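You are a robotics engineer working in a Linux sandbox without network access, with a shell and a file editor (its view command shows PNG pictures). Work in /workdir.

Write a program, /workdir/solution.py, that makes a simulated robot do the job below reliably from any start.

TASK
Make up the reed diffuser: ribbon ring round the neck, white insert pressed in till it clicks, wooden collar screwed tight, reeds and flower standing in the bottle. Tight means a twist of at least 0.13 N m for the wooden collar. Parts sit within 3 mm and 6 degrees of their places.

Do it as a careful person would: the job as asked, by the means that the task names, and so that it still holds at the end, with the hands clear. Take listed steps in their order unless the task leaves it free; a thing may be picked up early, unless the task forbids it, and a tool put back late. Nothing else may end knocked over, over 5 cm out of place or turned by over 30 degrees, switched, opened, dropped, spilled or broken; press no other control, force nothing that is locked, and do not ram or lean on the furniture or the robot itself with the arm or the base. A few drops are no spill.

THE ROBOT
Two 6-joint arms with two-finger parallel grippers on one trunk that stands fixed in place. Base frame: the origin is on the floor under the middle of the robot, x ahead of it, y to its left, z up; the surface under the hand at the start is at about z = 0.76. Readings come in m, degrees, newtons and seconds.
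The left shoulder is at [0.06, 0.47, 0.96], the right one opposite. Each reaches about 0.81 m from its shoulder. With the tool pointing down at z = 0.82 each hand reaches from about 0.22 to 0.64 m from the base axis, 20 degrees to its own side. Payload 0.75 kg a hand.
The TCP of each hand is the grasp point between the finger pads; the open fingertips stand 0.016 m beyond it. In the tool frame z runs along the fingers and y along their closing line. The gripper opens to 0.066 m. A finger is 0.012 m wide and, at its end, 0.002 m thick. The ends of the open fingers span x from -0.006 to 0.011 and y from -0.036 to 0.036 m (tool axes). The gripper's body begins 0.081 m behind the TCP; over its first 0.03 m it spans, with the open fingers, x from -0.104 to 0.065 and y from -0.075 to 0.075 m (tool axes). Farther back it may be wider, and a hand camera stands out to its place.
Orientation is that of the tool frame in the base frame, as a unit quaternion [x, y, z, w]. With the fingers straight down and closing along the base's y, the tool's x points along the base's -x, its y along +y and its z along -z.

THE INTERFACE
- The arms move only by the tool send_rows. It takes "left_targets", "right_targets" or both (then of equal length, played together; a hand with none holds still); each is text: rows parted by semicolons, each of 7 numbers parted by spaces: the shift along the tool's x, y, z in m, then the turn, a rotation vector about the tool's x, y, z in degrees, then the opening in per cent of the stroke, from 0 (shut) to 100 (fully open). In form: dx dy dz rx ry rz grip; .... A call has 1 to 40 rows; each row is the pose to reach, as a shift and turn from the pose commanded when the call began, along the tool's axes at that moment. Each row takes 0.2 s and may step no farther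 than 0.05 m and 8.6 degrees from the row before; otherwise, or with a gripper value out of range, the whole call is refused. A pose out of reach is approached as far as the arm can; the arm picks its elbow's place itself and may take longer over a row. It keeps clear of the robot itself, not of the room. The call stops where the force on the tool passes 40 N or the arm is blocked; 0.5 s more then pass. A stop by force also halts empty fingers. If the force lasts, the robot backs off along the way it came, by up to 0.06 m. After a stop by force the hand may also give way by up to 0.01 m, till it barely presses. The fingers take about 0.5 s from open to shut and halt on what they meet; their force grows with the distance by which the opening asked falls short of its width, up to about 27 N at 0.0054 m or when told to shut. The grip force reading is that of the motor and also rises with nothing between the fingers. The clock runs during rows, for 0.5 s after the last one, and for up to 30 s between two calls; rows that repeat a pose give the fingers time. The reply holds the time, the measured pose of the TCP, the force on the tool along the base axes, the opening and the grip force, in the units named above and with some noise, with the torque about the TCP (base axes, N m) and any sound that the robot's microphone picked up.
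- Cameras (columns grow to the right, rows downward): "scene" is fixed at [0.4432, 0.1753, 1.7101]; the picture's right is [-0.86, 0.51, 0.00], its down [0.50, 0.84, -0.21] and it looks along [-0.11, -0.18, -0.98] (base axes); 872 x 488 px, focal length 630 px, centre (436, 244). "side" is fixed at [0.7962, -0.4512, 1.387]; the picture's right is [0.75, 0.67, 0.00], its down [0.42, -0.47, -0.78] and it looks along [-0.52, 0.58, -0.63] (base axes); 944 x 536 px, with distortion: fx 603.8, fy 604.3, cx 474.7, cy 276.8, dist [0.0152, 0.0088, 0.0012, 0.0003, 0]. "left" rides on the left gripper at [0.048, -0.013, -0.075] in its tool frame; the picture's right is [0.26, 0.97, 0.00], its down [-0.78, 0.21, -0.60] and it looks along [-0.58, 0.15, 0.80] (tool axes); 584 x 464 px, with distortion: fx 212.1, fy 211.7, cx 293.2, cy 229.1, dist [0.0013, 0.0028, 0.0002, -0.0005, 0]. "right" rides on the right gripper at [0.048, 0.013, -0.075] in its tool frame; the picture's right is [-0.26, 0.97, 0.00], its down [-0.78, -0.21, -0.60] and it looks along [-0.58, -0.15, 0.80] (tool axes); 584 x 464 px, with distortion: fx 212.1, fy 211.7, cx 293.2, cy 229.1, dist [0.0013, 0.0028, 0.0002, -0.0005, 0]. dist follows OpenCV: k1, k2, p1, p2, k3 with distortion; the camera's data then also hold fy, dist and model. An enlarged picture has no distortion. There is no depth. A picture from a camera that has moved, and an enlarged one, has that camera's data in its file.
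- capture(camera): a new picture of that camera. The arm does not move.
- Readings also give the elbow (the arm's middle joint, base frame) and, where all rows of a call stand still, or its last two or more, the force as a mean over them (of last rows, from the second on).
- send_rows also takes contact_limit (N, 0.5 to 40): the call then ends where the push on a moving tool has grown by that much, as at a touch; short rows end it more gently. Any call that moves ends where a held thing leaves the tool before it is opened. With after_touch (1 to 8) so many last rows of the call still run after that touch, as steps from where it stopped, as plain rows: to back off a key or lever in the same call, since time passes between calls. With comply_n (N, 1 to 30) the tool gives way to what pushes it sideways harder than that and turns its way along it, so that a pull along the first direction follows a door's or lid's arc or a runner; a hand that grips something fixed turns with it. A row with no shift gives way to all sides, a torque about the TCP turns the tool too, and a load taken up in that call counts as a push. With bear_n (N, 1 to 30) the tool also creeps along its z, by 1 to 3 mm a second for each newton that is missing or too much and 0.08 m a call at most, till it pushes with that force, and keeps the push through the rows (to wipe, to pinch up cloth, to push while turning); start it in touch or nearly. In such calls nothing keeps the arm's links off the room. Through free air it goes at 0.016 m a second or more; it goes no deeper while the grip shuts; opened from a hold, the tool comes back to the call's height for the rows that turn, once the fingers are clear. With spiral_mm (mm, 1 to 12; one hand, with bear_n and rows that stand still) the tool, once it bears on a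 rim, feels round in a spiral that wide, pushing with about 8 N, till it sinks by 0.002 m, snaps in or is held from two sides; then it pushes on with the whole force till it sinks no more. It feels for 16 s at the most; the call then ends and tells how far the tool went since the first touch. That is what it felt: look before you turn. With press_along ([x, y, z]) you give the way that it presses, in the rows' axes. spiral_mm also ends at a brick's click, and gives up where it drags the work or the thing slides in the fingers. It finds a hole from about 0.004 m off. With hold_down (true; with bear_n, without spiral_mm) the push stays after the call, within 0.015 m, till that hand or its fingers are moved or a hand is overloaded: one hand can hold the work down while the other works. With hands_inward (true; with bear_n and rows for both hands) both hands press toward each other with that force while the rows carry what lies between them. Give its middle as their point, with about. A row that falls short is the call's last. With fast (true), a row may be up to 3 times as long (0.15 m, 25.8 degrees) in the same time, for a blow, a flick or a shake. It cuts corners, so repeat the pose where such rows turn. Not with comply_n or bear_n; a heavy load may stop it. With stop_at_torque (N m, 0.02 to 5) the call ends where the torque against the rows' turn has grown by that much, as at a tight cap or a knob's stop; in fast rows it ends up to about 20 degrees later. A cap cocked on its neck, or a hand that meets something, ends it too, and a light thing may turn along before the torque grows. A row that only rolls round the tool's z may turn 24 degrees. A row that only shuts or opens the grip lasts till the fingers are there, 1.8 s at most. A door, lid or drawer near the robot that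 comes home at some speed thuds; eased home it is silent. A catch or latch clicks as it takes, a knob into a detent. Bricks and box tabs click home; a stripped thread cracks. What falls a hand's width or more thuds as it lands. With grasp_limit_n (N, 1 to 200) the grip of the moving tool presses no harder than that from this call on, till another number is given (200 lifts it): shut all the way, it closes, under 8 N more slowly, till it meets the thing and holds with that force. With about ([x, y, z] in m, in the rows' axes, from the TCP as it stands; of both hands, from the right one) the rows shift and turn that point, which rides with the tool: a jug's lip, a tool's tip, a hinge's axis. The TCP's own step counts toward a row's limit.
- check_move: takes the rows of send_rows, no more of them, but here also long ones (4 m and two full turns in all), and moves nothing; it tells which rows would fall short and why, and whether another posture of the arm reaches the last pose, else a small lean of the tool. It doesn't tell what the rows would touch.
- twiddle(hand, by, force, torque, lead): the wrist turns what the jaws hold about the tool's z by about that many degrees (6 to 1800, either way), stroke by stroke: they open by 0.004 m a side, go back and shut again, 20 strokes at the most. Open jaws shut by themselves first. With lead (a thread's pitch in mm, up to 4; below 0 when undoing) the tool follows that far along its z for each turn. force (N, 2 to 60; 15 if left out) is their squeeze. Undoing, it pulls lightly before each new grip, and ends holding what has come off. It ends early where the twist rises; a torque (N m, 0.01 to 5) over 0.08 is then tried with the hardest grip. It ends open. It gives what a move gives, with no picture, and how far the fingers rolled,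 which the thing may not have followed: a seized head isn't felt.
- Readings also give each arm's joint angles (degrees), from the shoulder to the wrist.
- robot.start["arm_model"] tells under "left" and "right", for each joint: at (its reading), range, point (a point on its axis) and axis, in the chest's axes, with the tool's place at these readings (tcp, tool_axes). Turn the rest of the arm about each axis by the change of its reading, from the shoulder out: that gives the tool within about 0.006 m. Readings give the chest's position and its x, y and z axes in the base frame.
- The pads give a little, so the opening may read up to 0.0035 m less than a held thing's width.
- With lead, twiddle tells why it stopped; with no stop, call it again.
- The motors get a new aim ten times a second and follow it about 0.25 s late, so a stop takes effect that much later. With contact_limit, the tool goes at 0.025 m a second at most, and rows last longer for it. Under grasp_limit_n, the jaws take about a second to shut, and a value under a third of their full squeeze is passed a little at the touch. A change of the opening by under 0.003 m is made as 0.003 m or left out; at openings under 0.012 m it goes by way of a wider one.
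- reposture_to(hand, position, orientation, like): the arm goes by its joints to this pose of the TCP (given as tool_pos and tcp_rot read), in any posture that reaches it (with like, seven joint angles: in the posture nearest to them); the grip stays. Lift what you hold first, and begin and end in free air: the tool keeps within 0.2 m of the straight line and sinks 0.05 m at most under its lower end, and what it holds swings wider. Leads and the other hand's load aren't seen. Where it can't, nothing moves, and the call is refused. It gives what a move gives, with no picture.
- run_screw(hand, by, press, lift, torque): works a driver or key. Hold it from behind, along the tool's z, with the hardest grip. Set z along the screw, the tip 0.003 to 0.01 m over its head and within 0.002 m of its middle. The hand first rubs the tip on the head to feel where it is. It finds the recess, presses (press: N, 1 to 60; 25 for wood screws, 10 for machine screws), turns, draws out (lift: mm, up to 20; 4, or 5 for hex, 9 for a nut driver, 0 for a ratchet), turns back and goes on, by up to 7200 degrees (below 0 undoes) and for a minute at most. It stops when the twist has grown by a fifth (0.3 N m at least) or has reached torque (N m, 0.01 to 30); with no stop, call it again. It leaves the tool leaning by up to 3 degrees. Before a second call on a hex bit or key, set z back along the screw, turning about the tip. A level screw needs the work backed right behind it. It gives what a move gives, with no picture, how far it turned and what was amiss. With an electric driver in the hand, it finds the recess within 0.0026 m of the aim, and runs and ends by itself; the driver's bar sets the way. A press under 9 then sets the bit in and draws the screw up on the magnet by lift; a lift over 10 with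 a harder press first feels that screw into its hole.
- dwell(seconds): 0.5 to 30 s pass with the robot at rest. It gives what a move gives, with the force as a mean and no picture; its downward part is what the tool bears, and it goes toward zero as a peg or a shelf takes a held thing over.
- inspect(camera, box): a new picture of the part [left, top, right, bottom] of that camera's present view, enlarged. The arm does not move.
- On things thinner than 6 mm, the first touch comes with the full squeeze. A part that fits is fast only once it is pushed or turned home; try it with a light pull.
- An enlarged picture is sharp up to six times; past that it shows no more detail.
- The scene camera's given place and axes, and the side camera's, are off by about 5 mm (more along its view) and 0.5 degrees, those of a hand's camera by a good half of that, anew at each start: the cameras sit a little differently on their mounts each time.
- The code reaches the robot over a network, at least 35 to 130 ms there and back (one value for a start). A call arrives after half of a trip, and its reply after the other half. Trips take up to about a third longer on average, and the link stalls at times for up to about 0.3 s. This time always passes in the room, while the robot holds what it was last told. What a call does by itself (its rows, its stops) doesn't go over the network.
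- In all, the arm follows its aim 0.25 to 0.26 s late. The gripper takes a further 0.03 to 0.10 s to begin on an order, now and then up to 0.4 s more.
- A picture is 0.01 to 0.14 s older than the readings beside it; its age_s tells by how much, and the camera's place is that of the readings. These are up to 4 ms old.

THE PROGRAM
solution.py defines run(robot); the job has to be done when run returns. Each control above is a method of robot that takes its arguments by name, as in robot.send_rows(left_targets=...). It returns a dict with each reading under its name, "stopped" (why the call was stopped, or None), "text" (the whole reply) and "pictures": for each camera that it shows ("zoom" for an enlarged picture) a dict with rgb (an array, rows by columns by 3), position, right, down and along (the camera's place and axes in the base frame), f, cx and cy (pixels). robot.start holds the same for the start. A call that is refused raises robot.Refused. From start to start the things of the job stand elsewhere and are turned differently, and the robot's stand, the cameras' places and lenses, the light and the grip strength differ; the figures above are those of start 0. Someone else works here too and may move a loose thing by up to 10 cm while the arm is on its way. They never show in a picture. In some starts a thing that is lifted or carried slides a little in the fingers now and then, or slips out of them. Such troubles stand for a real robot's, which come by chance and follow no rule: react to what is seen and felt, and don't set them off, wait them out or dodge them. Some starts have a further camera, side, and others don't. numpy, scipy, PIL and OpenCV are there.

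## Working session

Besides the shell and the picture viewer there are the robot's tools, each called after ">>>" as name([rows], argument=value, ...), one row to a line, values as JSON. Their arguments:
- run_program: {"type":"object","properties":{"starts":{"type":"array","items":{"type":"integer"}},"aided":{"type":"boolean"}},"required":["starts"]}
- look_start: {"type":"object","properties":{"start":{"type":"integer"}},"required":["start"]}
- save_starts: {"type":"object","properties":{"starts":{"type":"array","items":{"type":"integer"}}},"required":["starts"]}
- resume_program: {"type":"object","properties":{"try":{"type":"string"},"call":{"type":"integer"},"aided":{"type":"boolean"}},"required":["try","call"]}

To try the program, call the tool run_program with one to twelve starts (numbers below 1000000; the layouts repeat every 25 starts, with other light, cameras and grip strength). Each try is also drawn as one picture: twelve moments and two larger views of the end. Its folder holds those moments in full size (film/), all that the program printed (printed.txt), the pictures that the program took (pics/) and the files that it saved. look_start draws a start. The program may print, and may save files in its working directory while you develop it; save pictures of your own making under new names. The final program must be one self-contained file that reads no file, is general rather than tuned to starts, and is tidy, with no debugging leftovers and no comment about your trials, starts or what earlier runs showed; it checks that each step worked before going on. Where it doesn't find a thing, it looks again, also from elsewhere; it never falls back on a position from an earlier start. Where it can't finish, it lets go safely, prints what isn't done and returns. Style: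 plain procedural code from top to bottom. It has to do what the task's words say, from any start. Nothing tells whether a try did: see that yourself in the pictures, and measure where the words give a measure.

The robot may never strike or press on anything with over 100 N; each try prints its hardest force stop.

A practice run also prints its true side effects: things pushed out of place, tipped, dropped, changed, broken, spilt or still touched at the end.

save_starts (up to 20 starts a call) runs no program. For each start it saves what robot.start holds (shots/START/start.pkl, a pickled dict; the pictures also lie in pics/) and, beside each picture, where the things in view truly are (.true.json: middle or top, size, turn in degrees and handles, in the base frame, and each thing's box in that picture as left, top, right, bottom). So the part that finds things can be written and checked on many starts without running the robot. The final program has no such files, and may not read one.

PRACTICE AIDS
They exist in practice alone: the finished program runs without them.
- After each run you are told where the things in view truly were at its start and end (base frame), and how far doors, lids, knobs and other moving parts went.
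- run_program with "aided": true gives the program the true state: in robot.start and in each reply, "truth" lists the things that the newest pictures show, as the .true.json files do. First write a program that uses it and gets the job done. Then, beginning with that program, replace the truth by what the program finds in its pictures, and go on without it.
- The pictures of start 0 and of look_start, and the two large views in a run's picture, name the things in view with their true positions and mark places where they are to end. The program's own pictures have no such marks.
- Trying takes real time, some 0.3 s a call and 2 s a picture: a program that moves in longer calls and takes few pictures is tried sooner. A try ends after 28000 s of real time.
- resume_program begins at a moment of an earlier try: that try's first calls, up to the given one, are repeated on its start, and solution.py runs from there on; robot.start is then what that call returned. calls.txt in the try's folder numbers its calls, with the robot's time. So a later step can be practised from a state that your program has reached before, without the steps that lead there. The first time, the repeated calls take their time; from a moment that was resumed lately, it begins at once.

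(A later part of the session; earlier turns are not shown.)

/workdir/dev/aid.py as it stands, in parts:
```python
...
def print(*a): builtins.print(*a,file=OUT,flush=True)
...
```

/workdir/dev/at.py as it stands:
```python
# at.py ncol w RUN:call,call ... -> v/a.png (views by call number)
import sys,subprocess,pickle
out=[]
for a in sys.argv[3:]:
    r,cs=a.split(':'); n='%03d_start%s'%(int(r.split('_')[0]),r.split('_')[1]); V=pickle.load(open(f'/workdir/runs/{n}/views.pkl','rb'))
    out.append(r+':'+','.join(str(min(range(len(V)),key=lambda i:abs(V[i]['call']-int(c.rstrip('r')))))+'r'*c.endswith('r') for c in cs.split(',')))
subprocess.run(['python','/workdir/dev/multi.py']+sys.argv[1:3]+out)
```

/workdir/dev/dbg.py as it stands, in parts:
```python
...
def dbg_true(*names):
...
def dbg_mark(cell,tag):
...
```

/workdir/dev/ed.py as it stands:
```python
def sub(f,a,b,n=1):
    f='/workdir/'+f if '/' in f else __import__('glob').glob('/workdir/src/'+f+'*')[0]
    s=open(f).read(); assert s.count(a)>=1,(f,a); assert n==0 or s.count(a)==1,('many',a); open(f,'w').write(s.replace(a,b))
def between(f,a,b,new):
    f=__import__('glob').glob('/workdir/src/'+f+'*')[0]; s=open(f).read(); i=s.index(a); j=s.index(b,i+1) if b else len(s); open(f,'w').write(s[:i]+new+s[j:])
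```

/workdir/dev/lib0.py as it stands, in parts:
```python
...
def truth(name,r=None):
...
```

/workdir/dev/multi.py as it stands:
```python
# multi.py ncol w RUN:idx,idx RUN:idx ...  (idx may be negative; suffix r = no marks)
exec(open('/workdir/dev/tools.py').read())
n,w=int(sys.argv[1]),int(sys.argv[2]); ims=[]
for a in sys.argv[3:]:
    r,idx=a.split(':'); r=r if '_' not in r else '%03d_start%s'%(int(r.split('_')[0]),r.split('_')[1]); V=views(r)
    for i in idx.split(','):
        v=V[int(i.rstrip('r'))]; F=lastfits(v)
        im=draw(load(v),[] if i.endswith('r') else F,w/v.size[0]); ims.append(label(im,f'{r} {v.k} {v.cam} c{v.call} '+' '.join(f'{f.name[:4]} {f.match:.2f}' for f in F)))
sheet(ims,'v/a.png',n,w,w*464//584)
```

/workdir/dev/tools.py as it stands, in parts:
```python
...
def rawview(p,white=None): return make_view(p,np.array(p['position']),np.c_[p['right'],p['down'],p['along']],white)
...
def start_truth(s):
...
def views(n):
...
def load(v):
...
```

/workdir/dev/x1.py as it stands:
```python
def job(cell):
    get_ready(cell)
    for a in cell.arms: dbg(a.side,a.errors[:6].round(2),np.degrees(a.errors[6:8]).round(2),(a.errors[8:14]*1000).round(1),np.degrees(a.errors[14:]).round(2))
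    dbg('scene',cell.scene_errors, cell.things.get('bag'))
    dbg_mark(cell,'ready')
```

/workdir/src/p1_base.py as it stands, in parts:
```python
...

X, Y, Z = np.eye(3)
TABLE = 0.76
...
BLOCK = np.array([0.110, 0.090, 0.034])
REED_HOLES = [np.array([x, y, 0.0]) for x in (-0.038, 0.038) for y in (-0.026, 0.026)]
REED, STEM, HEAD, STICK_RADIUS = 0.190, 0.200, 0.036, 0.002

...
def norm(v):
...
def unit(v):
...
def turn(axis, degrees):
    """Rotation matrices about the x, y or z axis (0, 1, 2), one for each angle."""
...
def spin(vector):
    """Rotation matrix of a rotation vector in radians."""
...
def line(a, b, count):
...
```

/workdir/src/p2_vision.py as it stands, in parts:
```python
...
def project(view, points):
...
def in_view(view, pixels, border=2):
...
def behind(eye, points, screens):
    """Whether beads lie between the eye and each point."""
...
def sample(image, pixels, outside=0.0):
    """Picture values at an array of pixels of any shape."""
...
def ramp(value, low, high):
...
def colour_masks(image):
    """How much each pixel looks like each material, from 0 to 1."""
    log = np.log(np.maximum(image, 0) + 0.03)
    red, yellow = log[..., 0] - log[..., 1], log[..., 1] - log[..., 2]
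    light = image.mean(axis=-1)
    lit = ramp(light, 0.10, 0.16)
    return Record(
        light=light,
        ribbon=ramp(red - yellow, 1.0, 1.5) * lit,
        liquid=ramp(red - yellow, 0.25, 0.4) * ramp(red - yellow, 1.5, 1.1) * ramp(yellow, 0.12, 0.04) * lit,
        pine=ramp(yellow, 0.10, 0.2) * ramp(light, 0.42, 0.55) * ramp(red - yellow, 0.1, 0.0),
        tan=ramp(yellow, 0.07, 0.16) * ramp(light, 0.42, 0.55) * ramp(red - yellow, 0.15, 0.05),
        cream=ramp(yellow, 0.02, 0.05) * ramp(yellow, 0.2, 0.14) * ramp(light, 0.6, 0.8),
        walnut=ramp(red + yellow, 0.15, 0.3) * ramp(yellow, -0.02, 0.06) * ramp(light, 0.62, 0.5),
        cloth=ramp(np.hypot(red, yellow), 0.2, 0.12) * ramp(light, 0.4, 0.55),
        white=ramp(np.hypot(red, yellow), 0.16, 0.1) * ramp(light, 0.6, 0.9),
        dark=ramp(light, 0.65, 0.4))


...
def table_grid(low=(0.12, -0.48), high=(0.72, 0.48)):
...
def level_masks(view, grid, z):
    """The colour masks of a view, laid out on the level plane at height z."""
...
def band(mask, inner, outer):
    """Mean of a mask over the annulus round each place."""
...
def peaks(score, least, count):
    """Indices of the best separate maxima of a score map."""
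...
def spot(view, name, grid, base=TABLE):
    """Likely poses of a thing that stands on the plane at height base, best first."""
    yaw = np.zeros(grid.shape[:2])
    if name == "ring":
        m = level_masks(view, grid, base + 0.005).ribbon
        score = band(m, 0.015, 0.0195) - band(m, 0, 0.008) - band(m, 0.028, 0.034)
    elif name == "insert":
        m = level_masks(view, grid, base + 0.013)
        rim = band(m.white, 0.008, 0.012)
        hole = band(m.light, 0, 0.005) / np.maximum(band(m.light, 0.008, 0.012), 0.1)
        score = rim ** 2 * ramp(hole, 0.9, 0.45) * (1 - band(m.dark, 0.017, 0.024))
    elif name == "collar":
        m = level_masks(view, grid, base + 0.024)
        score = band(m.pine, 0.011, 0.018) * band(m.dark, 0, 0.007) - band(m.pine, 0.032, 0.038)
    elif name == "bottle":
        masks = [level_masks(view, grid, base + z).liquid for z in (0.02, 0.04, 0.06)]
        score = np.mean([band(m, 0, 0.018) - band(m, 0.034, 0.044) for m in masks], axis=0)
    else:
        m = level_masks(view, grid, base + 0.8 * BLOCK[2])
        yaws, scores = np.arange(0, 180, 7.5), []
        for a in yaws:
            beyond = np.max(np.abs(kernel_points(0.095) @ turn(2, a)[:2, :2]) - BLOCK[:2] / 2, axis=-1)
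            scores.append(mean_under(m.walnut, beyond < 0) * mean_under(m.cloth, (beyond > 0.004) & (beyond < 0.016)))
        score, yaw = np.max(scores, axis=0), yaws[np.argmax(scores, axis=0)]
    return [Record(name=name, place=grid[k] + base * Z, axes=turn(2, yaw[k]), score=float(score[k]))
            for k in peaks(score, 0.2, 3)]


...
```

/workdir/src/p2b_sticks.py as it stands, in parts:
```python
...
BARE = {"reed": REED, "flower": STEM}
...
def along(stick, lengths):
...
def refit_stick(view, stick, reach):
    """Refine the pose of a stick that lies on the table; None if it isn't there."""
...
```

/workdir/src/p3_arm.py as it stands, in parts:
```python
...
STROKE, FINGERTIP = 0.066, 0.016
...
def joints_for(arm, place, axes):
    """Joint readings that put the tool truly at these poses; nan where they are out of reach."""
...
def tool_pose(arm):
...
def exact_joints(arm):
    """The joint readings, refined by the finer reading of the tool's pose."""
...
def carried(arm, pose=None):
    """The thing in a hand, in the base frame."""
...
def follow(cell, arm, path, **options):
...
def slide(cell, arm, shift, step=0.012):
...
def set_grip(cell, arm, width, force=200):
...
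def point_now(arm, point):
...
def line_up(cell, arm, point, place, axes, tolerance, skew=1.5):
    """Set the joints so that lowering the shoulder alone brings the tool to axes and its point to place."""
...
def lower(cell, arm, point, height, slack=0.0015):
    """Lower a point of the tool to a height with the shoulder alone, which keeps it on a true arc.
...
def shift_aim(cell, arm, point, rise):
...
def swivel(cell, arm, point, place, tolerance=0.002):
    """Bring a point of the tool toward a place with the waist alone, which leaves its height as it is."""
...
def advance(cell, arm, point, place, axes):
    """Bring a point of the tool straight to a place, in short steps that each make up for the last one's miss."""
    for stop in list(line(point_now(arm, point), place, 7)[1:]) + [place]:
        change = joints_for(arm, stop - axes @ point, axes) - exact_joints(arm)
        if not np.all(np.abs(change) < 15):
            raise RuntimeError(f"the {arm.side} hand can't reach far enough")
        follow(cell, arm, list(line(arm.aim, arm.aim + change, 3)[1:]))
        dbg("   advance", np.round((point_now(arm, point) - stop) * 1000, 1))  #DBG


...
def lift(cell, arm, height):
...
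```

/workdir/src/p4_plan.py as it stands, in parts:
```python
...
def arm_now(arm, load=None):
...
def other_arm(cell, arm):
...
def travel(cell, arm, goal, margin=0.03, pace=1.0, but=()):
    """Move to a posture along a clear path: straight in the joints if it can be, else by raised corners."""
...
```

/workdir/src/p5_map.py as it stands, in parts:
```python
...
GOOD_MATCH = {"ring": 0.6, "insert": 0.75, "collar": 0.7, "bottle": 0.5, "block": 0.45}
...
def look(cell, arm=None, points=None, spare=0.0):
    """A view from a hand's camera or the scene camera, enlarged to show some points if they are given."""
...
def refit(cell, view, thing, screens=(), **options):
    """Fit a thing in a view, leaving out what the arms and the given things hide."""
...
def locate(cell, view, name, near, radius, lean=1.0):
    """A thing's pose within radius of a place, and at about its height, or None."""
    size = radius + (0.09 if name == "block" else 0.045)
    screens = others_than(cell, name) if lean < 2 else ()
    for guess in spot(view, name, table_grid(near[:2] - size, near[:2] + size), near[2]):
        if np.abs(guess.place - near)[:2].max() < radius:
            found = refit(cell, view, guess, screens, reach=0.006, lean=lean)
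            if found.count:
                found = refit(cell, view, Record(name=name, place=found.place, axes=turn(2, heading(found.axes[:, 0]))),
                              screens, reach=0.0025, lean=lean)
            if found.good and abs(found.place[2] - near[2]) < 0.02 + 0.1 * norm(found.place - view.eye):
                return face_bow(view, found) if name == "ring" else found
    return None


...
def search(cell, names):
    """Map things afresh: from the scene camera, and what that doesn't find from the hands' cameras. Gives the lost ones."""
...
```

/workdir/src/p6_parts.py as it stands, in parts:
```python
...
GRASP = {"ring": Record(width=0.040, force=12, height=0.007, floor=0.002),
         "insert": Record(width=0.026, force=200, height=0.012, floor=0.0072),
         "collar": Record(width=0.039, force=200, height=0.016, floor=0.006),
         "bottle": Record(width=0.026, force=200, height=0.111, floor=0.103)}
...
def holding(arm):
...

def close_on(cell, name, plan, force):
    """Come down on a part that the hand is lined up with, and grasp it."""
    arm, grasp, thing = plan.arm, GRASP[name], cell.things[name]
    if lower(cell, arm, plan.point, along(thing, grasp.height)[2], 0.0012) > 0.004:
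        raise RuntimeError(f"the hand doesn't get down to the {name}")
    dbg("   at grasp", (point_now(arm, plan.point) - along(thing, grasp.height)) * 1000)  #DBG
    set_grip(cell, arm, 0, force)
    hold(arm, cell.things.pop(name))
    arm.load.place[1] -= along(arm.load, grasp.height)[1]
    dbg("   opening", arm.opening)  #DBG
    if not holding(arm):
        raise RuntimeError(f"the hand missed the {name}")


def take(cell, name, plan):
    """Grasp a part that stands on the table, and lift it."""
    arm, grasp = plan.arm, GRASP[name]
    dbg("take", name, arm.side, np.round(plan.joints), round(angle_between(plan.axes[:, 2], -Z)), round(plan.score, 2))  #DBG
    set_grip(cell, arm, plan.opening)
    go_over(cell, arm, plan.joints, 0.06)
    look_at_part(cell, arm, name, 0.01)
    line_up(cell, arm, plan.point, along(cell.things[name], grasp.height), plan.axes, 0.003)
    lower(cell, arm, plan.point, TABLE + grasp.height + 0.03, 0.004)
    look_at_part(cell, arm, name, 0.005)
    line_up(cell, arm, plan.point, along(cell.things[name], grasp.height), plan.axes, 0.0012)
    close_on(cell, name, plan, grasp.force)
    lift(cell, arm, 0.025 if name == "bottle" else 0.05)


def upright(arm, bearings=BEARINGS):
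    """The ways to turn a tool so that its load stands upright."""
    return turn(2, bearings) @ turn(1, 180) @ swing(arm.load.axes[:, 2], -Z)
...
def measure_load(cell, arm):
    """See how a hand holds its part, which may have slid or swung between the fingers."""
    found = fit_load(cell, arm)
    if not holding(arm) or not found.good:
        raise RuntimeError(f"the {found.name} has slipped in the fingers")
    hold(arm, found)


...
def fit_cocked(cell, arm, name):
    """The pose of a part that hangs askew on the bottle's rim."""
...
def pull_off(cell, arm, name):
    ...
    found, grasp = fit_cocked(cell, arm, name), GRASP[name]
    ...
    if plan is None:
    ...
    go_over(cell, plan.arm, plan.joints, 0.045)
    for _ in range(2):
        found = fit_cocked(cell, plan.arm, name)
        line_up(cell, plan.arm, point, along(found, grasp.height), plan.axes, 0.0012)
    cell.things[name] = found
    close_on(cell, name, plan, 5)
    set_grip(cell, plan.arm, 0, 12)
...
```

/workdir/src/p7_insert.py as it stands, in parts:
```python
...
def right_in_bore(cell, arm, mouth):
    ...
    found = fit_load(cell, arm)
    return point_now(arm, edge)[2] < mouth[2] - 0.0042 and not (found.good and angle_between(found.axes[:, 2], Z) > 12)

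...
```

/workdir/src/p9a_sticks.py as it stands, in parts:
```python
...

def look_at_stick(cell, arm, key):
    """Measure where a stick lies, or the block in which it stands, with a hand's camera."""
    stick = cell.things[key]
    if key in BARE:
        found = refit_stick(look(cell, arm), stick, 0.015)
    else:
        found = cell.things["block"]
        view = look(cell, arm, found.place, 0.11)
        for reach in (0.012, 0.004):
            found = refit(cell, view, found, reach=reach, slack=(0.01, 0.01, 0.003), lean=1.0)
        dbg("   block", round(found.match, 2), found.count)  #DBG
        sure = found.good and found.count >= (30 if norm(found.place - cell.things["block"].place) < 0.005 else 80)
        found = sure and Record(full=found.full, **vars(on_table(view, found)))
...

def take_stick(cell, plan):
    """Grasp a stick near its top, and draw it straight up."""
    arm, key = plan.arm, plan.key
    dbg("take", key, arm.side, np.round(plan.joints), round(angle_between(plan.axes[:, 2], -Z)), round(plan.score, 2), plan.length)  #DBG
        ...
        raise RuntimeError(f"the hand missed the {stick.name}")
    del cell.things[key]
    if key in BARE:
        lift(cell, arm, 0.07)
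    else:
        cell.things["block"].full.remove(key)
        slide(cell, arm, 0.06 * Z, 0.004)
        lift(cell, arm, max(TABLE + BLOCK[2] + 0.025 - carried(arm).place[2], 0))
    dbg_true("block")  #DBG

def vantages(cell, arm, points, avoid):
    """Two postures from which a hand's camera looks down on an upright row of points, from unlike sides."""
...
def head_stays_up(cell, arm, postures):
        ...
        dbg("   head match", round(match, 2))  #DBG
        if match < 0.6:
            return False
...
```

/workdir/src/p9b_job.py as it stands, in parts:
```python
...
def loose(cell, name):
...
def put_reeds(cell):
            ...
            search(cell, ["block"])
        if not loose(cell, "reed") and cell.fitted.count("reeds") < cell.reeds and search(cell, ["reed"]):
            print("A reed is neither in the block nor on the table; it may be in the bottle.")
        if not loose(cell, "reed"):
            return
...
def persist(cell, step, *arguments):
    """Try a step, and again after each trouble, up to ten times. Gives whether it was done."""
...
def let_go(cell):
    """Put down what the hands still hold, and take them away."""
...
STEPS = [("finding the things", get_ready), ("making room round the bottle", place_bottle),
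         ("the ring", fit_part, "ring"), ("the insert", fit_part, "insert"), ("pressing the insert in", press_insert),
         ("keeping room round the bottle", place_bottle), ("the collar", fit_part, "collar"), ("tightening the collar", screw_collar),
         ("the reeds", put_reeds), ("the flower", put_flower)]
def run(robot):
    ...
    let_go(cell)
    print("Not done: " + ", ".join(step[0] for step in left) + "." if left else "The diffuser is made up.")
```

```bash
cd /workdir
cat > /tmp/e1.py <<'E'
exec(open('/workdir/dev/ed.py').read())
sub('p9a','''def look_at_stick(cell, arm, key):
    """Measure where a stick lies, or the block in which it stands, with a hand's camera."""
    stick = cell.things[key]
    if key in BARE:
        found = refit_stick(look(cell, arm), stick, 0.015)
    else:
        found = cell.things["block"]
        view = look(cell, arm, found.place, 0.11)
        for reach in (0.012, 0.004):
            found = refit(cell, view, found, reach=reach, slack=(0.01, 0.01, 0.003), lean=1.0)
        dbg("   block", round(found.match, 2), found.count)  #DBG
''','''def fit_block(cell, view, rise):
    found = cell.things["block"]
    for reach in (0.012, 0.004):
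        found = refit(cell, view, found, reach=reach, slack=(0.01, 0.01, rise), lean=1.0)
    dbg("   block", round(found.match, 2), found.count, np.round((found.place - cell.things["block"].place) * 1000, 1))  #DBG
    return found


def look_at_stick(cell, arm, key):
    """Measure where a stick lies, or the block in which it stands, with a hand's camera."""
    stick = cell.things[key]
    if key in BARE:
        found = refit_stick(look(cell, arm), stick, 0.015)
    else:
        view = look(cell, arm, cell.things["block"].place, 0.11)
        found = fit_block(cell, view, 0.003)
''')
sub('p9a','''def take_stick(cell, plan):
    """Grasp a stick near its top, and draw it straight up."""
''','''def draw_reed(cell, arm):
    """Begin to draw a reed with the shoulder alone, which keeps the hand over the hole. If the block comes along, let go."""
    start = point_now(arm, 0 * Z)[2]
    for _ in range(15):
        if point_now(arm, 0 * Z)[2] < start + 0.017:
            shift_aim(cell, arm, 0 * Z, 0.005)
    dbg("   drawn", round((point_now(arm, 0 * Z)[2] - start) * 1000, 1))  #DBG
    found = fit_block(cell, look(cell, arm, cell.things["block"].place, 0.11), 0.02)
    dbg_true("block")  #DBG
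    if found.count and (not found.good or found.place[2] > TABLE + 0.01):
        lower(cell, arm, 0 * Z, start)
        set_grip(cell, arm, 0.026)
        arm.load = None
        raise RuntimeError("the reed sticks in the block")


def take_stick(cell, plan):
    """Grasp a stick near its top, and lift it."""
''')
sub('p9a','''    del cell.things[key]
    if key in BARE:
        lift(cell, arm, 0.07)
    else:
        cell.things["block"].full.remove(key)
        slide(cell, arm, 0.06 * Z, 0.004)
        lift(cell, arm, max(TABLE + BLOCK[2] + 0.025 - carried(arm).place[2], 0))
''','''    if key not in BARE:
        draw_reed(cell, arm)
        cell.things["block"].full.remove(key)
    del cell.things[key]
    lift(cell, arm, TABLE + 0.07 - carried(arm).place[2])
''')
sub('p9a','if match < 0.6:','if match < 0.75:')
sub('p6','''    arm, grasp, thing = plan.arm, GRASP[name], cell.things[name]
    if lower(cell, arm, plan.point, along(thing, grasp.height)[2], 0.0012) > 0.004:
        raise RuntimeError(f"the hand doesn't get down to the {name}")
    dbg("   at grasp", (point_now(arm, plan.point) - along(thing, grasp.height)) * 1000)  #DBG
    set_grip''','''    arm, grasp = plan.arm, GRASP[name]
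    aim = pinch = along(cell.things[name], grasp.height)
    for _ in range(4):
        line_up(cell, arm, plan.point, aim, plan.axes, 0.0012)
        if lower(cell, arm, plan.point, pinch[2], 0.0012) > 0.004:
            raise RuntimeError(f"the hand doesn't get down to the {name}")
        miss = pinch - point_now(arm, plan.point)
        dbg("   at grasp", -miss * 1000, round(miss @ unit(np.cross(Z, plan.axes[:, 1])) * 1000, 1))  #DBG
        if abs(miss @ unit(np.cross(Z, plan.axes[:, 1]))) < 0.0025:
            break
        aim = aim + 0.5 * miss * [1, 1, 0]
        lift(cell, arm, 0.025)
    else:
        raise RuntimeError(f"the fingers don't come to the middle of the {name}")
    set_grip''')
sub('p6','"""Come down on a part that the hand is lined up with, and grasp it."""','"""Come down on a part and grasp it across its middle; off the middle, the fingers would squeeze it out."""')
sub('p6','''    line_up(cell, arm, plan.point, along(cell.things[name], grasp.height), plan.axes, 0.0012)
    close_on''','''    close_on''')
sub('p6','''    for _ in range(2):
        found = fit_cocked(cell, plan.arm, name)
        line_up(cell, plan.arm, point, along(found, grasp.height), plan.axes, 0.0012)
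    cell.things[name] = found
''','''    line_up(cell, plan.arm, point, along(fit_cocked(cell, plan.arm, name), grasp.height), plan.axes, 0.0012)
    cell.things[name] = fit_cocked(cell, plan.arm, name)
''')
sub('p6','if not holding(arm) or not found.good:','if not holding(arm) or found.match < GOOD_MATCH[found.name] - 0.1:')
sub('p7','not (found.good and angle_between','not (found.match > 0.8 and angle_between')
sub('p5','''    for guess in spot(view, name, table_grid(near[:2] - size, near[:2] + size), near[2]):
''','''    guesses = spot(view, name, table_grid(near[:2] - size, near[:2] + size), near[2])
    for guess in guesses + [Record(name=name, place=near, axes=np.eye(3))] * (radius < 0.02):
''')
E
python /tmp/e1.py; cat > /tmp/t.py <<'E'
exec(open('/workdir/dev/tools.py').read())
dbg=lambda *a:None; dbg_fit=lambda *a:None
V=views('067_start16')
for v in V:
    if v.call in (142,143,158,159):
        load(v); cell=Record(things=v.things,arms=[])
        near=v.things['insert'].place
        f=locate(cell,v,'insert',near,0.012)
        g=refit(cell,v,Record(name='insert',place=near,axes=np.eye(3)),reach=0.006,lean=1.0)
        print(v.call,f and (f.match,f.count,f.place-near),g.match,g.count,g.place-near,[ (s.score) for s in spot(v,'insert',table_grid(near[:2]-.05,near[:2]+.05))], sample(v.image,project(v,near+np.array([[0.01,0,0.013],[0.02,0,0],[0,0.02,0],[-.02,0,0],[0,0,0.013]]))[None]).mean(-1))
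E
python /tmp/t.py
```

```text
142 (np.float64(0.9558823529411765), 130, array([ 0.0011, -0.0007,  0.0019])) 0.9558823529411765 130 [ 0.0011 -0.0007  0.0019] [] [[0.7573 0.5869 0.6127 0.4839 0.1459]]
143 (np.float64(1.0), 136, array([ 0.0009, -0.0006,  0.0009])) 1.0 136 [ 0.0009 -0.0006  0.0009] [] [[0.6748 0.5282 0.5421 0.3923 0.0587]]
158 (np.float64(0.9562043795620438), 131, array([ 0.0007, -0.0007,  0.0014])) 0.9562043795620438 131 [ 0.0007 -0.0007  0.0014] [] [[0.7502 0.5813 0.6064 0.4668 0.131 ]]
159 (np.float64(1.0), 137, array([ 0.0004, -0.0008,  0.0008])) 1.0 137 [ 0.0004 -0.0008  0.0008] [] [[0.6728 0.5291 0.5358 0.3924 0.0765]]
```

```bash
cd /workdir; cat > dev/t16.py <<'E'
exec(open('/workdir/dev/tools.py').read())
def new(view,grid):
    m = level_masks(view, grid, TABLE + 0.013)
    rim = np.maximum(band(m.light, 0.008, 0.012), 0.1)
    s = band(m.cloth, 0.008, 0.012) ** 2 * band(m.cloth, 0.017, 0.024) * ramp(band(m.light, 0, 0.005) / rim, 0.9, 0.45) \
        * ramp(band(m.light, 0.017, 0.024) / rim, 1.35, 1.05)
    return [Record(place=grid[k],score=float(s[k])) for k in peaks(s,0.2,3)]
import collections
C=collections.Counter(); sc=[]
def test(v,p,tag):
    g=table_grid()
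    r=[]
    for S in (spot(v,'insert',g),new(v,g)):
        k=[i for i,s in enumerate(S) if norm(s.place[:2]-p[:2])<0.02]
        r.append((k[0] if k else -1, round(S[k[0]].score,2) if k else 0, len(S)))
    C[(r[0][0],r[1][0])]+=1; sc.append((r[0][1],r[1][1],r[0][2],r[1][2]))
    if r[1][0]!=0 and r[0][0]>=0: print(tag,r)
for s in range(20):
    st=pickle.load(open(f'/workdir/shots/{s}/start.pkl','rb')); T=start_truth(s)
    if 'insert' in T: test(rawview(st['pictures']['scene']),np.array(T['insert']['centre']),s)
print(C); print(np.mean(sc,0)); C.clear(); sc=[]
for r in sorted(glob.glob('/workdir/runs/067_*'))+sorted(glob.glob('/workdir/runs/063_*')):
    for v in views(os.path.basename(r)):
        t=v.truth.get('insert')
        if t and t['centre'][2]<0.77 and v.focal[0]<700 and (v.call>46 or v.cam=='scene'):
            p=np.array(t['centre'])
            if in_view(v,project(v,p),20) and not behind(v.eye,p[None],v.screens)[0]:
                test(load(v),p,(r[-11:],v.call,v.cam)); v.image=None
print(C); print(np.mean(sc,0))
E
python dev/t16.py
```

```text
Counter({(0, 0): 20})
[0.957  0.9785 2.9    3.    ]
Counter({(0, 0): 122, (-1, 0): 4, (-1, -1): 2})
[0.9137 0.957  2.8047 2.8672]
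```

```bash
cd /workdir; grep -n "\.white\b" src/* | cut -c1-140; cat > /tmp/e1.py <<'E'
exec(open('/workdir/dev/ed.py').read())
sub('p2_','''        rim = band(m.white, 0.008, 0.012)
        hole = band(m.light, 0, 0.005) / np.maximum(band(m.light, 0.008, 0.012), 0.1)
        score = rim ** 2 * ramp(hole, 0.9, 0.45) * (1 - band(m.dark, 0.017, 0.024))
''','''        rim = np.maximum(band(m.light, 0.008, 0.012), 0.1)
        score = band(m.cloth, 0.008, 0.012) ** 2 * band(m.cloth, 0.017, 0.024) \\
            * ramp(band(m.light, 0, 0.005) / rim, 0.9, 0.45) * ramp(band(m.light, 0.017, 0.024) / rim, 1.35, 1.05)
''')
sub('p2_','''        white=ramp(np.hypot(red, yellow), 0.16, 0.1) * ramp(light, 0.6, 0.9),
''','')
sub('p1','X, Y, Z = np.eye(3)','X, Z = np.eye(3)[[0, 2]]')
sub('p1','REED, STEM, HEAD, STICK_RADIUS = 0.190, 0.200, 0.036, 0.002','REED, STEM, HEAD = 0.190, 0.200, 0.036')
sub('p9b','''        if not loose(cell, "reed") and cell.fitted.count("reeds") < cell.reeds and search(cell, ["reed"]):
            print("A reed is neither in the block nor on the table; it may be in the bottle.")
''','''        if not loose(cell, "reed") and cell.fitted.count("reeds") < cell.reeds:
            search(cell, ["reed"])
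''')
sub('p9b','''    print("Not done: " + ", ".join(step[0] for step in left) + "." if left else "The diffuser is made up.")''',
'''    undone = [step[0] for step in left]
    if not left and cell.fitted.count("reeds") < cell.reeds:
        undone.append("a reed that was lost from sight and wasn't seen to go into the bottle")
    print("Not done: " + ", ".join(undone) + "." if undone else "The diffuser is made up.")''')
E
python /tmp/e1.py; grep -n "\bY\b" src/* dev/dbg.py | cut -c1-120; cat build.sh
cat > dev/x34.py <<'E'
def job(cell):
    global draw_reed
    _ST.joints=False
    plain=draw_reed; n=[0]
    def provoked(cell,arm):
        n[0]+=1
        if n[0] in (1,3):
            w=unit(np.cross(Z,point_now(arm,0*Z)-arm.shoulder))
            swivel(cell,arm,0*Z,point_now(arm,0*Z)+w*(0.011 if n[0]==1 else -0.016)); dbg('PROVOKED')
        plain(cell,arm)
    draw_reed=provoked
    for k,step in enumerate(STEPS):
        if k<getattr(cell,'stage',0): continue
        dbg('STEP',step[0]); cell.stage=k
        if not persist(cell,*step[1:]):
            print('FAILED',step[0]); break
        cell.stage=k+1; dbg_mark(cell,'s%d'%(k+1))
    let_go(cell)
E
./build.sh x34 runs/067_start13/cell_s8_450.pkl
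```

```text
src/p2_vision.py:126:        rim = band(m.white, 0.008, 0.012)
#!/bin/bash
# build.sh            -> full debug build;  build.sh x1 [cell.pkl] -> experiment dev/x1.py (optionally resumed from a saved cell); build.sh final
cd /workdir; if [ -n "$2" ] && [ ! -f "$2" ]; then echo NO SUCH CELL; exit 1; fi
if [ "$1" = final ]; then cat src/p*.py | grep -v '#DBG' > solution.py; exit; fi
cat src/p*.py dev/dbg.py > solution.py
if [ -n "$1" ] && [ "$1" != - ]; then cat dev/$1.py >> solution.py; fi
python - "$2" >> solution.py <<'PY'
import sys,base64,zlib,pickle,re
f=sys.argv[1]
if f:
    c=pickle.load(open(f,'rb'))
    import numpy as np
    for p in c.cameras.values(): p['rgb']=np.zeros_like(p['rgb'])
    print('_CELL=%r'%base64.b64encode(zlib.compress(pickle.dumps(c)))); print('_ST.calls=%s'%re.findall(r'_(\d+)\.pkl',f)[0])
else: print('_CELL=None')
print('''
def run(robot):
    import base64,zlib,traceback
    robot=dbg_wrap(robot)
    if _CELL: cell=_pk.loads(zlib.decompress(base64.b64decode(_CELL))); cell.robot=robot; vars(cell).update({k:v for k,v in _NEW.items() if k not in vars(cell)})
    else: cell=make_cell(robot)
    try: job(cell)
    except Exception: dbg(traceback.format_exc()); print(traceback.format_exc()[-300:])
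    dbg_end()''')
PY
```

>>> resume_program(try="067_start13", call=450, aided=true)

```text
start 13: the program ran to its end; ended at 905 s after 319 calls; force stops 0; side effects: none; picture: runs/068_start13/film.png
truly, at the start (base frame, m): diffuser bottle middle [0.358, 0.054, 0.819], turned -58.0 degrees; ribbon ring middle [0.392, -0.039, 0.764], turned -72.0 degrees; reed middle [0.301, -0.107, 0.859], turned -92.0 degrees; reed middle [0.299, -0.182, 0.859], turned -92.0 degrees; reed middle [0.353, -0.109, 0.859], turned -92.0 degrees; wood flower middle [0.226, -0.176, 0.771], turned 12.0 degrees; neck insert middle [0.41, -0.108, 0.766], turned -151.0 degrees; wooden collar middle [0.256, 0.082, 0.772], turned -116.0 degrees; reed block middle [0.326, -0.146, 0.777], turned -92.0 degrees; fern gift bow middle [0.603, 0.141, 0.986], turned -88.0 degrees; fern gift bag front handle middle [0.621, 0.145, 1.003], turned -88.0 degrees; 50 dollar hang tag middle [0.353, 0.237, 0.76], turned -177.0 degrees; 35 dollar hang tag middle [0.295, 0.237, 0.76], turned 180.0 degrees; clear cap middle [0.65, 0.109, 0.934], turned -86.0 degrees; 25 dollar hang tag middle [0.238, 0.237, 0.76], turned 177.0 degrees; fern gift bag back handle middle [0.667, 0.15, 1.009], turned -90.0 degrees
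truly, at the end (base frame, m): diffuser bottle middle [0.358, 0.055, 0.819], turned -55.0 degrees; ribbon ring middle [0.359, 0.056, 0.856], turned 116.0 degrees; reed middle [0.361, 0.052, 0.866], turned -128.0 degrees; reed middle [0.361, 0.056, 0.866], turned -87.0 degrees; reed middle [0.357, 0.058, 0.866], turned -108.0 degrees; wood flower middle [0.355, 0.057, 0.889], turned -126.0 degrees; neck insert middle [0.358, 0.055, 0.874], turned 135.0 degrees; wooden collar middle [0.358, 0.055, 0.875], turned -133.0 degrees; tape backing middle [0.524, -0.486, 0.76], its own corners [[0.56, -0.466, 0.76], [0.486, -0.47, 0.76], [0.488, -0.506, 0.76], [0.563, -0.502, 0.76]], 100% lying open; 50 dollar hang tag middle [0.353, 0.237, 0.76], turned -177.0 degrees; 35 dollar hang tag middle [0.295, 0.237, 0.76], turned 180.0 degrees; 25 dollar hang tag middle [0.238, 0.237, 0.76], turned 177.0 degrees
```

```bash
cd /workdir; grep -E "take|block|drawn|PROV|TROUBLE|stick \[|head|TEXT" runs/068_start13/out.txt | cut -c8-170 | awk '/stick \[/{if(!s)print; s=1; next} /take/{s=0} {print}'
```

```text
c450 take 1 right [ 28.  34.  88.  47. 110.  44.] 70 1.85 0.178
c453    block 1.0 125 [-0.1  0.1 -0.7]
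c461 PROVOKED
c466    drawn 19.0
c467    block 0.0 0 [0. 0. 0.]
c467    TRUE block [ 0.324 -0.141  0.76 ] yaw -96.0 tilt 0
c468    TRUE block [ 0.326 -0.138  0.76 ] yaw -96.0 tilt 0
c474    stick [[-3.1, 2.9, -0.1], [-0.4, -2.3, -0.2]]
c526 take 2 right [ 30.  46.  67.  57. 109.  59.] 70 1.85 0.178
c529    block 0.92 134 [ 0.3  7.8 -1.1]
c546    drawn 20.5
c547    block 0.0 0 [0. 0. 0.]
c547    TRUE block [ 0.329 -0.136  0.76 ] yaw -97.0 tilt 0
c548    TRUE block [ 0.331 -0.134  0.76 ] yaw -97.0 tilt 0
c554    stick [[-3.3, 1.2, -0.2], [2.1, -4.7, -0.1]]
c605 take 3 right [ 36.  43.  72.  55. 109.  56.] 70 1.85 0.178
c608    block 1.0 123 [ 3.8  3.9 -1. ]
c617 PROVOKED
c624    drawn 23.3
c625    block 0.0 0 [0. 0. 0.]
c625    TRUE block [ 0.344 -0.143  0.76 ] yaw -101.0 tilt 0
c626    TRUE block [ 0.344 -0.143  0.76 ] yaw -102.0 tilt 0
c632    stick [[-5.7, 3.9, -0.2], [2.2, -4.3, -0.1]]
c686    survey block [ 0.3496 -0.1421  0.76  ] []
c686 take flower right [ 53.  18. 128.  -4.  42. -46.] 6 1.82 0.178
c697    TRUE block [ 0.344 -0.143  0.76 ] yaw -102.0 tilt 0
c704    stick [[0.3, -0.5, -0.0], [0.4, 0.4, 0.1]]
c761    head match 0.63
```

```bash
cd /workdir; python dev/at.py 4 390 68_13:453,467,529,547 67_13:529,543,544; grep -h -B3 -A3 "opening 0.000[0-9]" runs/06[3-8]*/out.txt | grep -E "opening|TRUE block|stick " | cut -c8-120 | head -20;  grep -h -E "opening 0.00[0-4]" runs/06[3-8]*/out.txt | awk '{print $4}' | sort | uniq -c | tr '\n' ' '
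```

```text
c598    opening 0.0007
c599    TRUE block [ 0.33 -0.16  0.76] yaw -80.0 tilt 0
c630    opening 0.0005
c631    TRUE block [ 0.435 -0.052  0.76 ] yaw -117.0 tilt 0
c537    opening 0.0006
c539    TRUE block [ 0.347 -0.152  0.824] yaw -68.0 tilt 4
      1 0.0005       1 0.0006       1 0.0007       2 0.001       1 0.0011       3 0.0012       1 0.0013       3 0.0014       4 0.0015       3 0.0016       3 0.0017       5 0.0018       3 0.0019       5 0.002       2 0.003       3 0.0032       1 0.0034 
```

View /workdir/v/a.png

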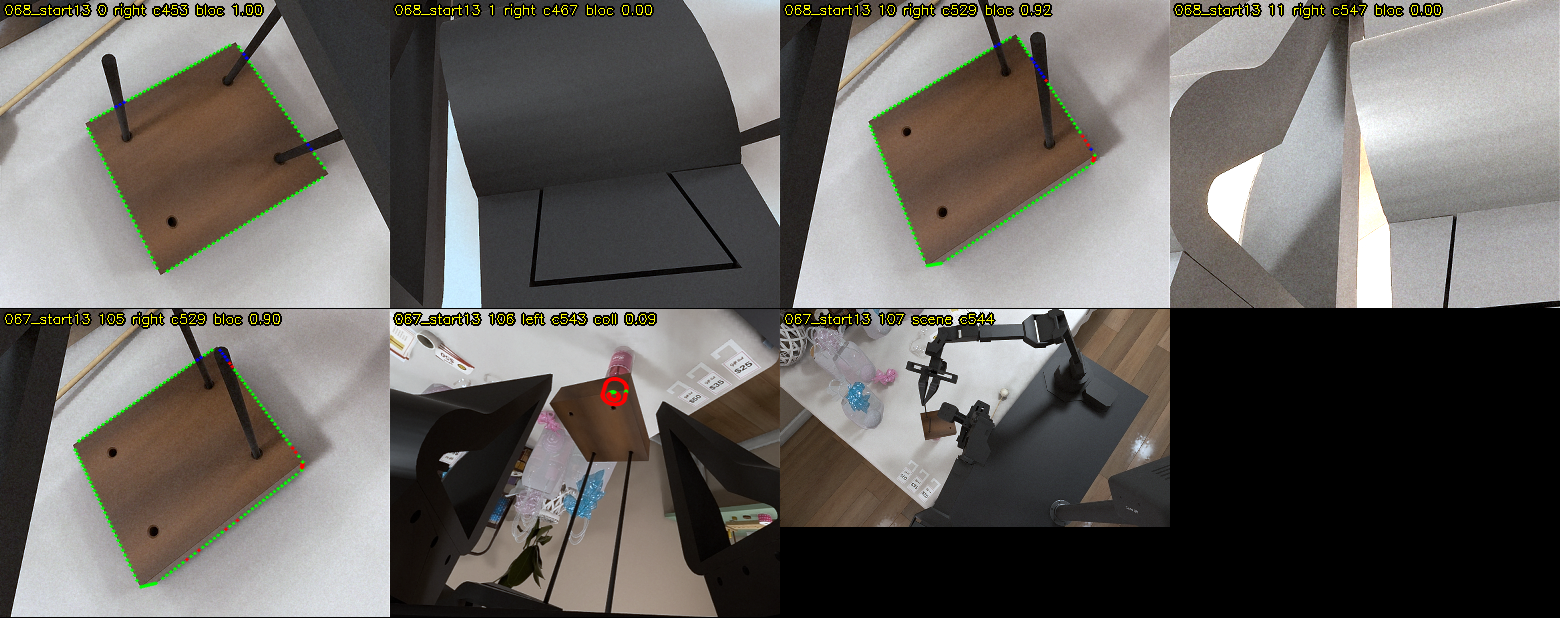

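```bash
cd /workdir; cat > /tmp/t.py <<'E'
exec(open('/workdir/dev/tools.py').read())
for r in ['067_start13','068_start13','063_start5','063_start6','067_start9','067_start8','067_start14','067_start15','063_start3']:
    out=[]
    for v in views(r):
        if v.cam!='scene' and any(f.name=='block' and f.count for f in v.fits) and v.call>300:
            b=v.truth['block']; R=turn(2,b['yaw'])
            out.append((v.call,[(tuple(np.round((np.array(t['centre'])-b['centre'])@R*1000)[:2].astype(int).tolist()),t['tilt']) for t in v.reeds if norm(np.array(t['centre'])-b['centre'])<0.11]))
    print(r,out)
E
python /tmp/t.py; cat src/p2b*
```

```text
067_start13 [(453, [((-38, -26), 1), ((37, -26), 1), ((-38, 26), 1)]), (529, [((-37, -26), 1), ((-36, 26), 0)]), (575, [((-36, -26), 0)]), (590, [((-36, -26), 0)])]
068_start13 [(453, [((-38, -26), 1), ((37, -26), 1), ((-38, 26), 1)]), (529, [((-38, -25), 1), ((-37, 27), 1)]), (608, [((-37, -26), 1)])]
063_start5 [(587, [((-37, -25), 1), ((37, -26), 1), ((-37, 26), 1)]), (666, [((-34, -27), 1), ((-37, 26), 0)])]
063_start6 [(413, [((-37, -26), 1), ((37, -25), 1), ((-38, 26), 1)]), (486, [((-36, -26), 0), ((-36, 26), 0)]), (554, [((-36, 25), 0)])]
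067_start9 [(456, [((-38, -26), 1), ((38, -26), 1), ((-37, 27), 1)]), (528, [((36, -25), 0), ((-36, 26), 0)]), (623, [((35, -26), 0)])]
067_start8 [(367, [((-38, -26), 1), ((38, -25), 1), ((-38, 26), 1)]), (438, [((-38, -26), 1), ((-38, 26), 1)]), (507, [((-35, -26), 0)])]
067_start14 [(750, [((-38, -26), 1), ((37, -26), 1), ((-37, 26), 1)]), (820, [((-37, -26), 1), ((-36, 27), 0)]), (889, [((-37, -26), 1)])]
067_start15 [(428, [((-38, -25), 1), ((37, -27), 1), ((-37, 27), 1)]), (501, [((-36, -26), 0), ((-35, 27), 0)]), (573, [((-36, -26), 0)])]
063_start3 [(568, [((-37, -26), 1), ((38, -26), 1), ((-37, 26), 1)]), (652, [((-37, -26), 1), ((-37, 26), 1)]), (722, [((-36, -26), 0)])]


# ---------------------------------------------------------------- finding sticks

# A stick's frame has its origin at the tip that goes into the bottle, and its z along the stick.
BARE = {"reed": REED, "flower": STEM}
# Mixes of log colours in which a stick stands out: browner than its background, or else darker or lighter.
STANDS_OUT = {"reed": np.array([X - Z, -0.5 * LIGHT]), "flower": np.array([X - Z, 0.5 * LIGHT])}


def stick_at(name, tip, toward):
    return Record(name=name, place=tip, axes=swing(Z, toward - tip))


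def along(stick, lengths):
    return stick.place + np.asarray(lengths)[..., None] * stick.axes[:, 2]


def ridges(view, name, points, shifts):
    """How much it looks as if a stick ran through each point at each sideways shift, from 0 to 1."""
    across = unit(np.cross(points[-1] - points[0], points[0] - view.eye))
    offsets = shifts[:, None] + np.array([-0.0042, -0.0034, -0.0009, 0, 0.0009, 0.0034, 0.0042])
    pixels = project(view, points[:, None, None] + offsets[..., None] * across)
    value = np.log(sample(view.image, pixels) + 0.05) @ STANDS_OUT[name].T
    contrast = (value[:, :, 2:5].mean(axis=2) - np.maximum(value[:, :, :2].mean(axis=2), value[:, :, 5:].mean(axis=2))).max(axis=-1)
    return across, (0.8 * ramp(contrast, 0.035, 0.15) + 0.2 * ramp(contrast, 0.15, 1)) * in_view(view, pixels).all(axis=2)


def trace(view, name, a, b, reach_a, reach_b):
    """The stick that runs near the line from a to b: those ends shifted onto it, and which share of it shows."""
    step, points = 0.0005, line(a, b, 48)
    half = int(max(reach_a, reach_b) / step)
    across, response = ridges(view, name, points, np.arange(-half, half + 1) * step)
    sides = sample(view.image, project(view, points[:, None] + np.outer([-0.012, -0.006, 0.006, 0.012], across))).mean(axis=2)
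    shown = ~behind(view.eye, points, view.screens) & in_view(view, project(view, points))
    shown &= (np.median(sides, axis=1) > 0.25) | (name != "reed")
    ends = np.stack(np.meshgrid(*[np.arange(-int(r / step), int(r / step) + 1) for r in (reach_a, reach_b)]), -1).reshape(-1, 2)
    columns = np.rint(line(ends[:, 0], ends[:, 1], len(points))).astype(int) + half
    scores = np.take_along_axis(response, columns, axis=1)[shown].sum(axis=0) / max(shown.sum(), 16)
    best = ends[np.argmax(scores * (1 - 0.2 * np.abs(ends).mean(axis=1) / half))]
    weights = np.maximum(scores - 0.85 * scores[np.all(ends == best, axis=1)], 0) * (np.abs(ends - best).max(axis=1) < 6) + 1e-12
    shifts = weights @ ends / weights.sum() * step
    dbg_trace(view, a, b, a + shifts[0] * across, b + shifts[1] * across, scores.max())  #DBG
    return Record(a=a + shifts[0] * across, b=b + shifts[1] * across, match=float(scores[np.all(ends == best, axis=1)][0]))


def end_shift(view, stick, length, reach):
    """How far along a stick the end of its bare part lies beyond a length."""
    shifts = np.arange(-reach - 0.012, reach + 0.0121, 0.001)
    profile = ridges(view, stick.name, along(stick, length + shifts), np.array([-0.0007, 0, 0.0007]))[1].max(axis=1)
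    return shifts[12 + np.argmax(np.convolve(profile, np.sign(np.arange(-12, 13)), "valid"))]


def at_height(view, point, z):
    return view.eye + (point - view.eye) * (z - view.eye[2]) / np.minimum(point[..., 2:] - view.eye[2], -1e-3)


def spot_sticks(view, name, grid):
    """Likely poses of a stick that lies on the table, best first."""
    masks = level_masks(view, grid, TABLE + (0.010 if name == "flower" else 0.002))
    mask = masks.tan if name == "flower" else masks.dark * ramp(band(masks.cloth, 0.005, 0.010), 0.3, 0.6)
    thin = cv2.GaussianBlur(cv2.morphologyEx(mask, cv2.MORPH_TOPHAT, np.ones((6, 6))), (0, 0), 0.8)
    size, found = int(np.hypot(*thin.shape)), []
    middle = (np.array(thin.shape[::-1]) - 1) / 2
    for degrees in range(180):
        back = turn(2, degrees)[:2, :2]
        warp = np.c_[back, middle - back @ [size / 2, size / 2]]
        score = cv2.blur(cv2.warpAffine(thin, warp, (size, size), flags=cv2.WARP_INVERSE_MAP | cv2.INTER_LINEAR),
                         (int(BARE[name] / GRID), 1), borderType=cv2.BORDER_CONSTANT)
        _, best, _, where = cv2.minMaxLoc(score)
        found.append((best, grid[0, 0] + np.r_[(warp @ np.r_[where, 1])[::-1] * GRID, TABLE], np.r_[back[::-1, 0], 0]))
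    sticks = []
    for score, centre, way in sorted(found, key=lambda each: -each[0]):
        if score > 0.15 and all(abs(way @ stick.axes[:, 2]) < 0.97 for stick in sticks):
            ends = centre + np.array([[-0.5], [0.5]]) * BARE[name] * way + 0.002 * Z
            if name == "flower":
                heads = [np.mean(colour_masks(sample(view.image, project(view, (
                    centre + side * (STEM + HEAD) / 2 * way + np.vstack([circle(r, 0.025, 24) for r in (0.005, 0.012)]))[None]))).cream)
                    for side in (-1, 1)]
                ends = ends[np.argsort(heads)] + [0 * Z, 0.017 * Z]
            sticks.append(stick_at(name, *ends))
    return sticks[:3]


def refit_stick(view, stick, reach):
    """Refine the pose of a stick that lies on the table; None if it isn't there."""
    length = BARE[stick.name]
    a, b = along(stick, [0, length])
    seen = trace(view, stick.name, a, b, 2 * reach, reach)
    if seen.match < 0.5:
        return None
    stick = stick_at(stick.name, at_height(view, seen.a, a[2]), at_height(view, seen.b, b[2]))
    stick.place = at_height(view, seen.b, b[2]) - length * stick.axes[:, 2]
    stick.place = along(stick, end_shift(view, stick, length, reach))
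    return stick
```

```bash
cd /workdir; cat > /tmp/e1.py <<'E'
exec(open('/workdir/dev/ed.py').read())
between('p9a','def draw_reed(cell, arm):','def take_stick(cell, plan):','''def block_stays(cell, arm):
    """Whether the block is still on the table, as the scene camera sees it, or else the hand that has no reed."""
    block, watcher = cell.things["block"], other_arm(cell, arm)
    corners = block.place + (2 * np.array(REED_HOLES) * [0.7, 0.85, 0] + BLOCK[2] * Z) @ block.axes.T
    for looker in (None, watcher, watcher):
        if looker:
            set_grip(cell, watcher, STROKE)
            travel(cell, watcher, vantages(cell, watcher, corners, arm_now(arm))[0], margin=0.04)
        found = fit_block(cell, look(cell, looker, block.place, 0.11), 0.02)
        if found.good and found.count >= 45 and found.place[2] < TABLE + 0.025:
            return True
    return False


def draw_reed(cell, arm):
    """Draw a reed straight out of its hole. If it binds there and the light block comes along, put both back."""
    place, axes = tool_pose(arm)
    advance(cell, arm, 0 * Z, place + 0.03 * Z, axes)
    lift(cell, arm, place[2] + 0.075 - tool_pose(arm)[0][2])
    dbg_true("block")  #DBG
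    if not block_stays(cell, arm):
        lower(cell, arm, 0 * Z, place[2] + 0.03)
        advance(cell, arm, 0 * Z, place + 0.002 * Z, axes)
        set_grip(cell, arm, 0.026)
        arm.load = None
        raise RuntimeError("the reed sticks in the block")


''')
sub('p9a','''    if key not in BARE:
        draw_reed(cell, arm)
        cell.things["block"].full.remove(key)
    del cell.things[key]
    lift(cell, arm, TABLE + 0.07 - carried(arm).place[2])
    dbg_true("block")  #DBG
''','''    if key in BARE:
        lift(cell, arm, 0.07)
    else:
        draw_reed(cell, arm)
        cell.things["block"].full.remove(key)
    del cell.things[key]
''')
sub('p9a','def look_at_stick(cell, arm, key):','def look_at_stick(cell, arm, key):')
sub('p9a','''    corners = block.place + (2 * np.array(REED_HOLES) * [0.7, 0.85, 0] + BLOCK[2] * Z) @ block.axes.T
''','''    corners = block.place + np.array([[x, y, 1] for x in (-0.5, 0.5) for y in (-0.5, 0.5)]) * BLOCK @ block.axes.T
''')
sub('p3','''        dbg("   advance", np.round((point_now(arm, point) - stop) * 1000, 1))  #DBG''','''        dbg("   advance", np.round((point_now(arm, point) - stop) * 1000, 1), np.round(Rotation.from_matrix(tool_pose(arm)[1] @ axes.T).as_rotvec(degrees=True), 1))  #DBG''')
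E
python /tmp/e1.py; grep -n "slide(\|straight(" src/* | cut -c1-120; sed -n '/^def draw_reed/,/^def vantages/p' src/p9a* | grep -c "def take_stick"
cat > dev/x34.py <<'E'
def job(cell):
    global draw_reed
    plain=draw_reed; n=[0]
    def provoked(cell,arm):
        n[0]+=1
        if n[0] in (1,2,4):
            d=arm.load.place*0; place,axes=tool_pose(arm); tip=carried(arm).place
            out=unit((tip-cell.things['block'].place)*[1,1,0])
            R=spin(np.radians({1:4,2:-4,4:3}[n[0]])*np.cross(Z,out))
            for _ in range(3):
                ch=joints_for(arm,tip+R@(place-tip),R@axes)-exact_joints(arm)
                follow(cell,arm,list(line(arm.aim,arm.aim+0.8*ch,5)[1:]))
            dbg('PROVOKED')
        plain(cell,arm)
    draw_reed=provoked
    persist(cell,put_reeds)
    let_go(cell)
E
./build.sh x34 runs/067_start13/cell_s8_450.pkl
```

```text
src/p3_arm.py:166:def straight(arm, shift, step):
src/p3_arm.py:173:def slide(cell, arm, shift, step=0.012):
src/p3_arm.py:174:    path = straight(arm, shift, step)
src/p5_map.py:303:        slide(cell, arm, max(1.12 - arm.read_place[2], 0) * Z, 0.03)
src/p9a_sticks.py:282:    slide(cell, arm, 0.015 * Z - 0.07 * tool_pose(arm)[1][:, 2])
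1
```

>>> resume_program(try="067_start13", call=450, aided=true)

```text
start 13: the program ran to its end; ended at 906 s after 322 calls; force stops 0; side effects: none; picture: runs/069_start13/film.png
truly, at the start (base frame, m): diffuser bottle middle [0.358, 0.054, 0.819], turned -58.0 degrees; ribbon ring middle [0.392, -0.039, 0.764], turned -72.0 degrees; reed middle [0.301, -0.107, 0.859], turned -92.0 degrees; reed middle [0.299, -0.182, 0.859], turned -92.0 degrees; reed middle [0.353, -0.109, 0.859], turned -92.0 degrees; wood flower middle [0.226, -0.176, 0.771], turned 12.0 degrees; neck insert middle [0.41, -0.108, 0.766], turned -151.0 degrees; wooden collar middle [0.256, 0.082, 0.772], turned -116.0 degrees; reed block middle [0.326, -0.146, 0.777], turned -92.0 degrees; fern gift bow middle [0.603, 0.141, 0.986], turned -88.0 degrees; fern gift bag front handle middle [0.621, 0.145, 1.003], turned -88.0 degrees; 50 dollar hang tag middle [0.353, 0.237, 0.76], turned -177.0 degrees; 35 dollar hang tag middle [0.295, 0.237, 0.76], turned 180.0 degrees; clear cap middle [0.65, 0.109, 0.934], turned -86.0 degrees; 25 dollar hang tag middle [0.238, 0.237, 0.76], turned 177.0 degrees; fern gift bag back handle middle [0.667, 0.15, 1.009], turned -90.0 degrees
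truly, at the end (base frame, m): diffuser bottle middle [0.358, 0.055, 0.819], turned -55.0 degrees; ribbon ring middle [0.36, 0.056, 0.856], turned 116.0 degrees; reed middle [0.361, 0.052, 0.866], turned 9.0 degrees; reed middle [0.357, 0.053, 0.866], turned -15.0 degrees; reed middle [0.359, 0.057, 0.866], turned 86.0 degrees; wood flower middle [0.166, -0.279, 0.683], turned 171.0 degrees; wooden collar middle [0.358, 0.055, 0.875], turned -133.0 degrees; tape backing middle [0.524, -0.486, 0.76], its own corners [[0.56, -0.466, 0.76], [0.486, -0.47, 0.76], [0.488, -0.506, 0.76], [0.563, -0.502, 0.76]], 100% lying open; reed block middle [0.297, -0.23, 0.777], turned 114.0 degrees; 50 dollar hang tag middle [0.353, 0.237, 0.76], turned -177.0 degrees; 35 dollar hang tag middle [0.295, 0.237, 0.76], turned 180.0 degrees; 25 dollar hang tag middle [0.238, 0.237, 0.76], turned 177.0 degrees
Trouble: the reed sticks in the block.
```

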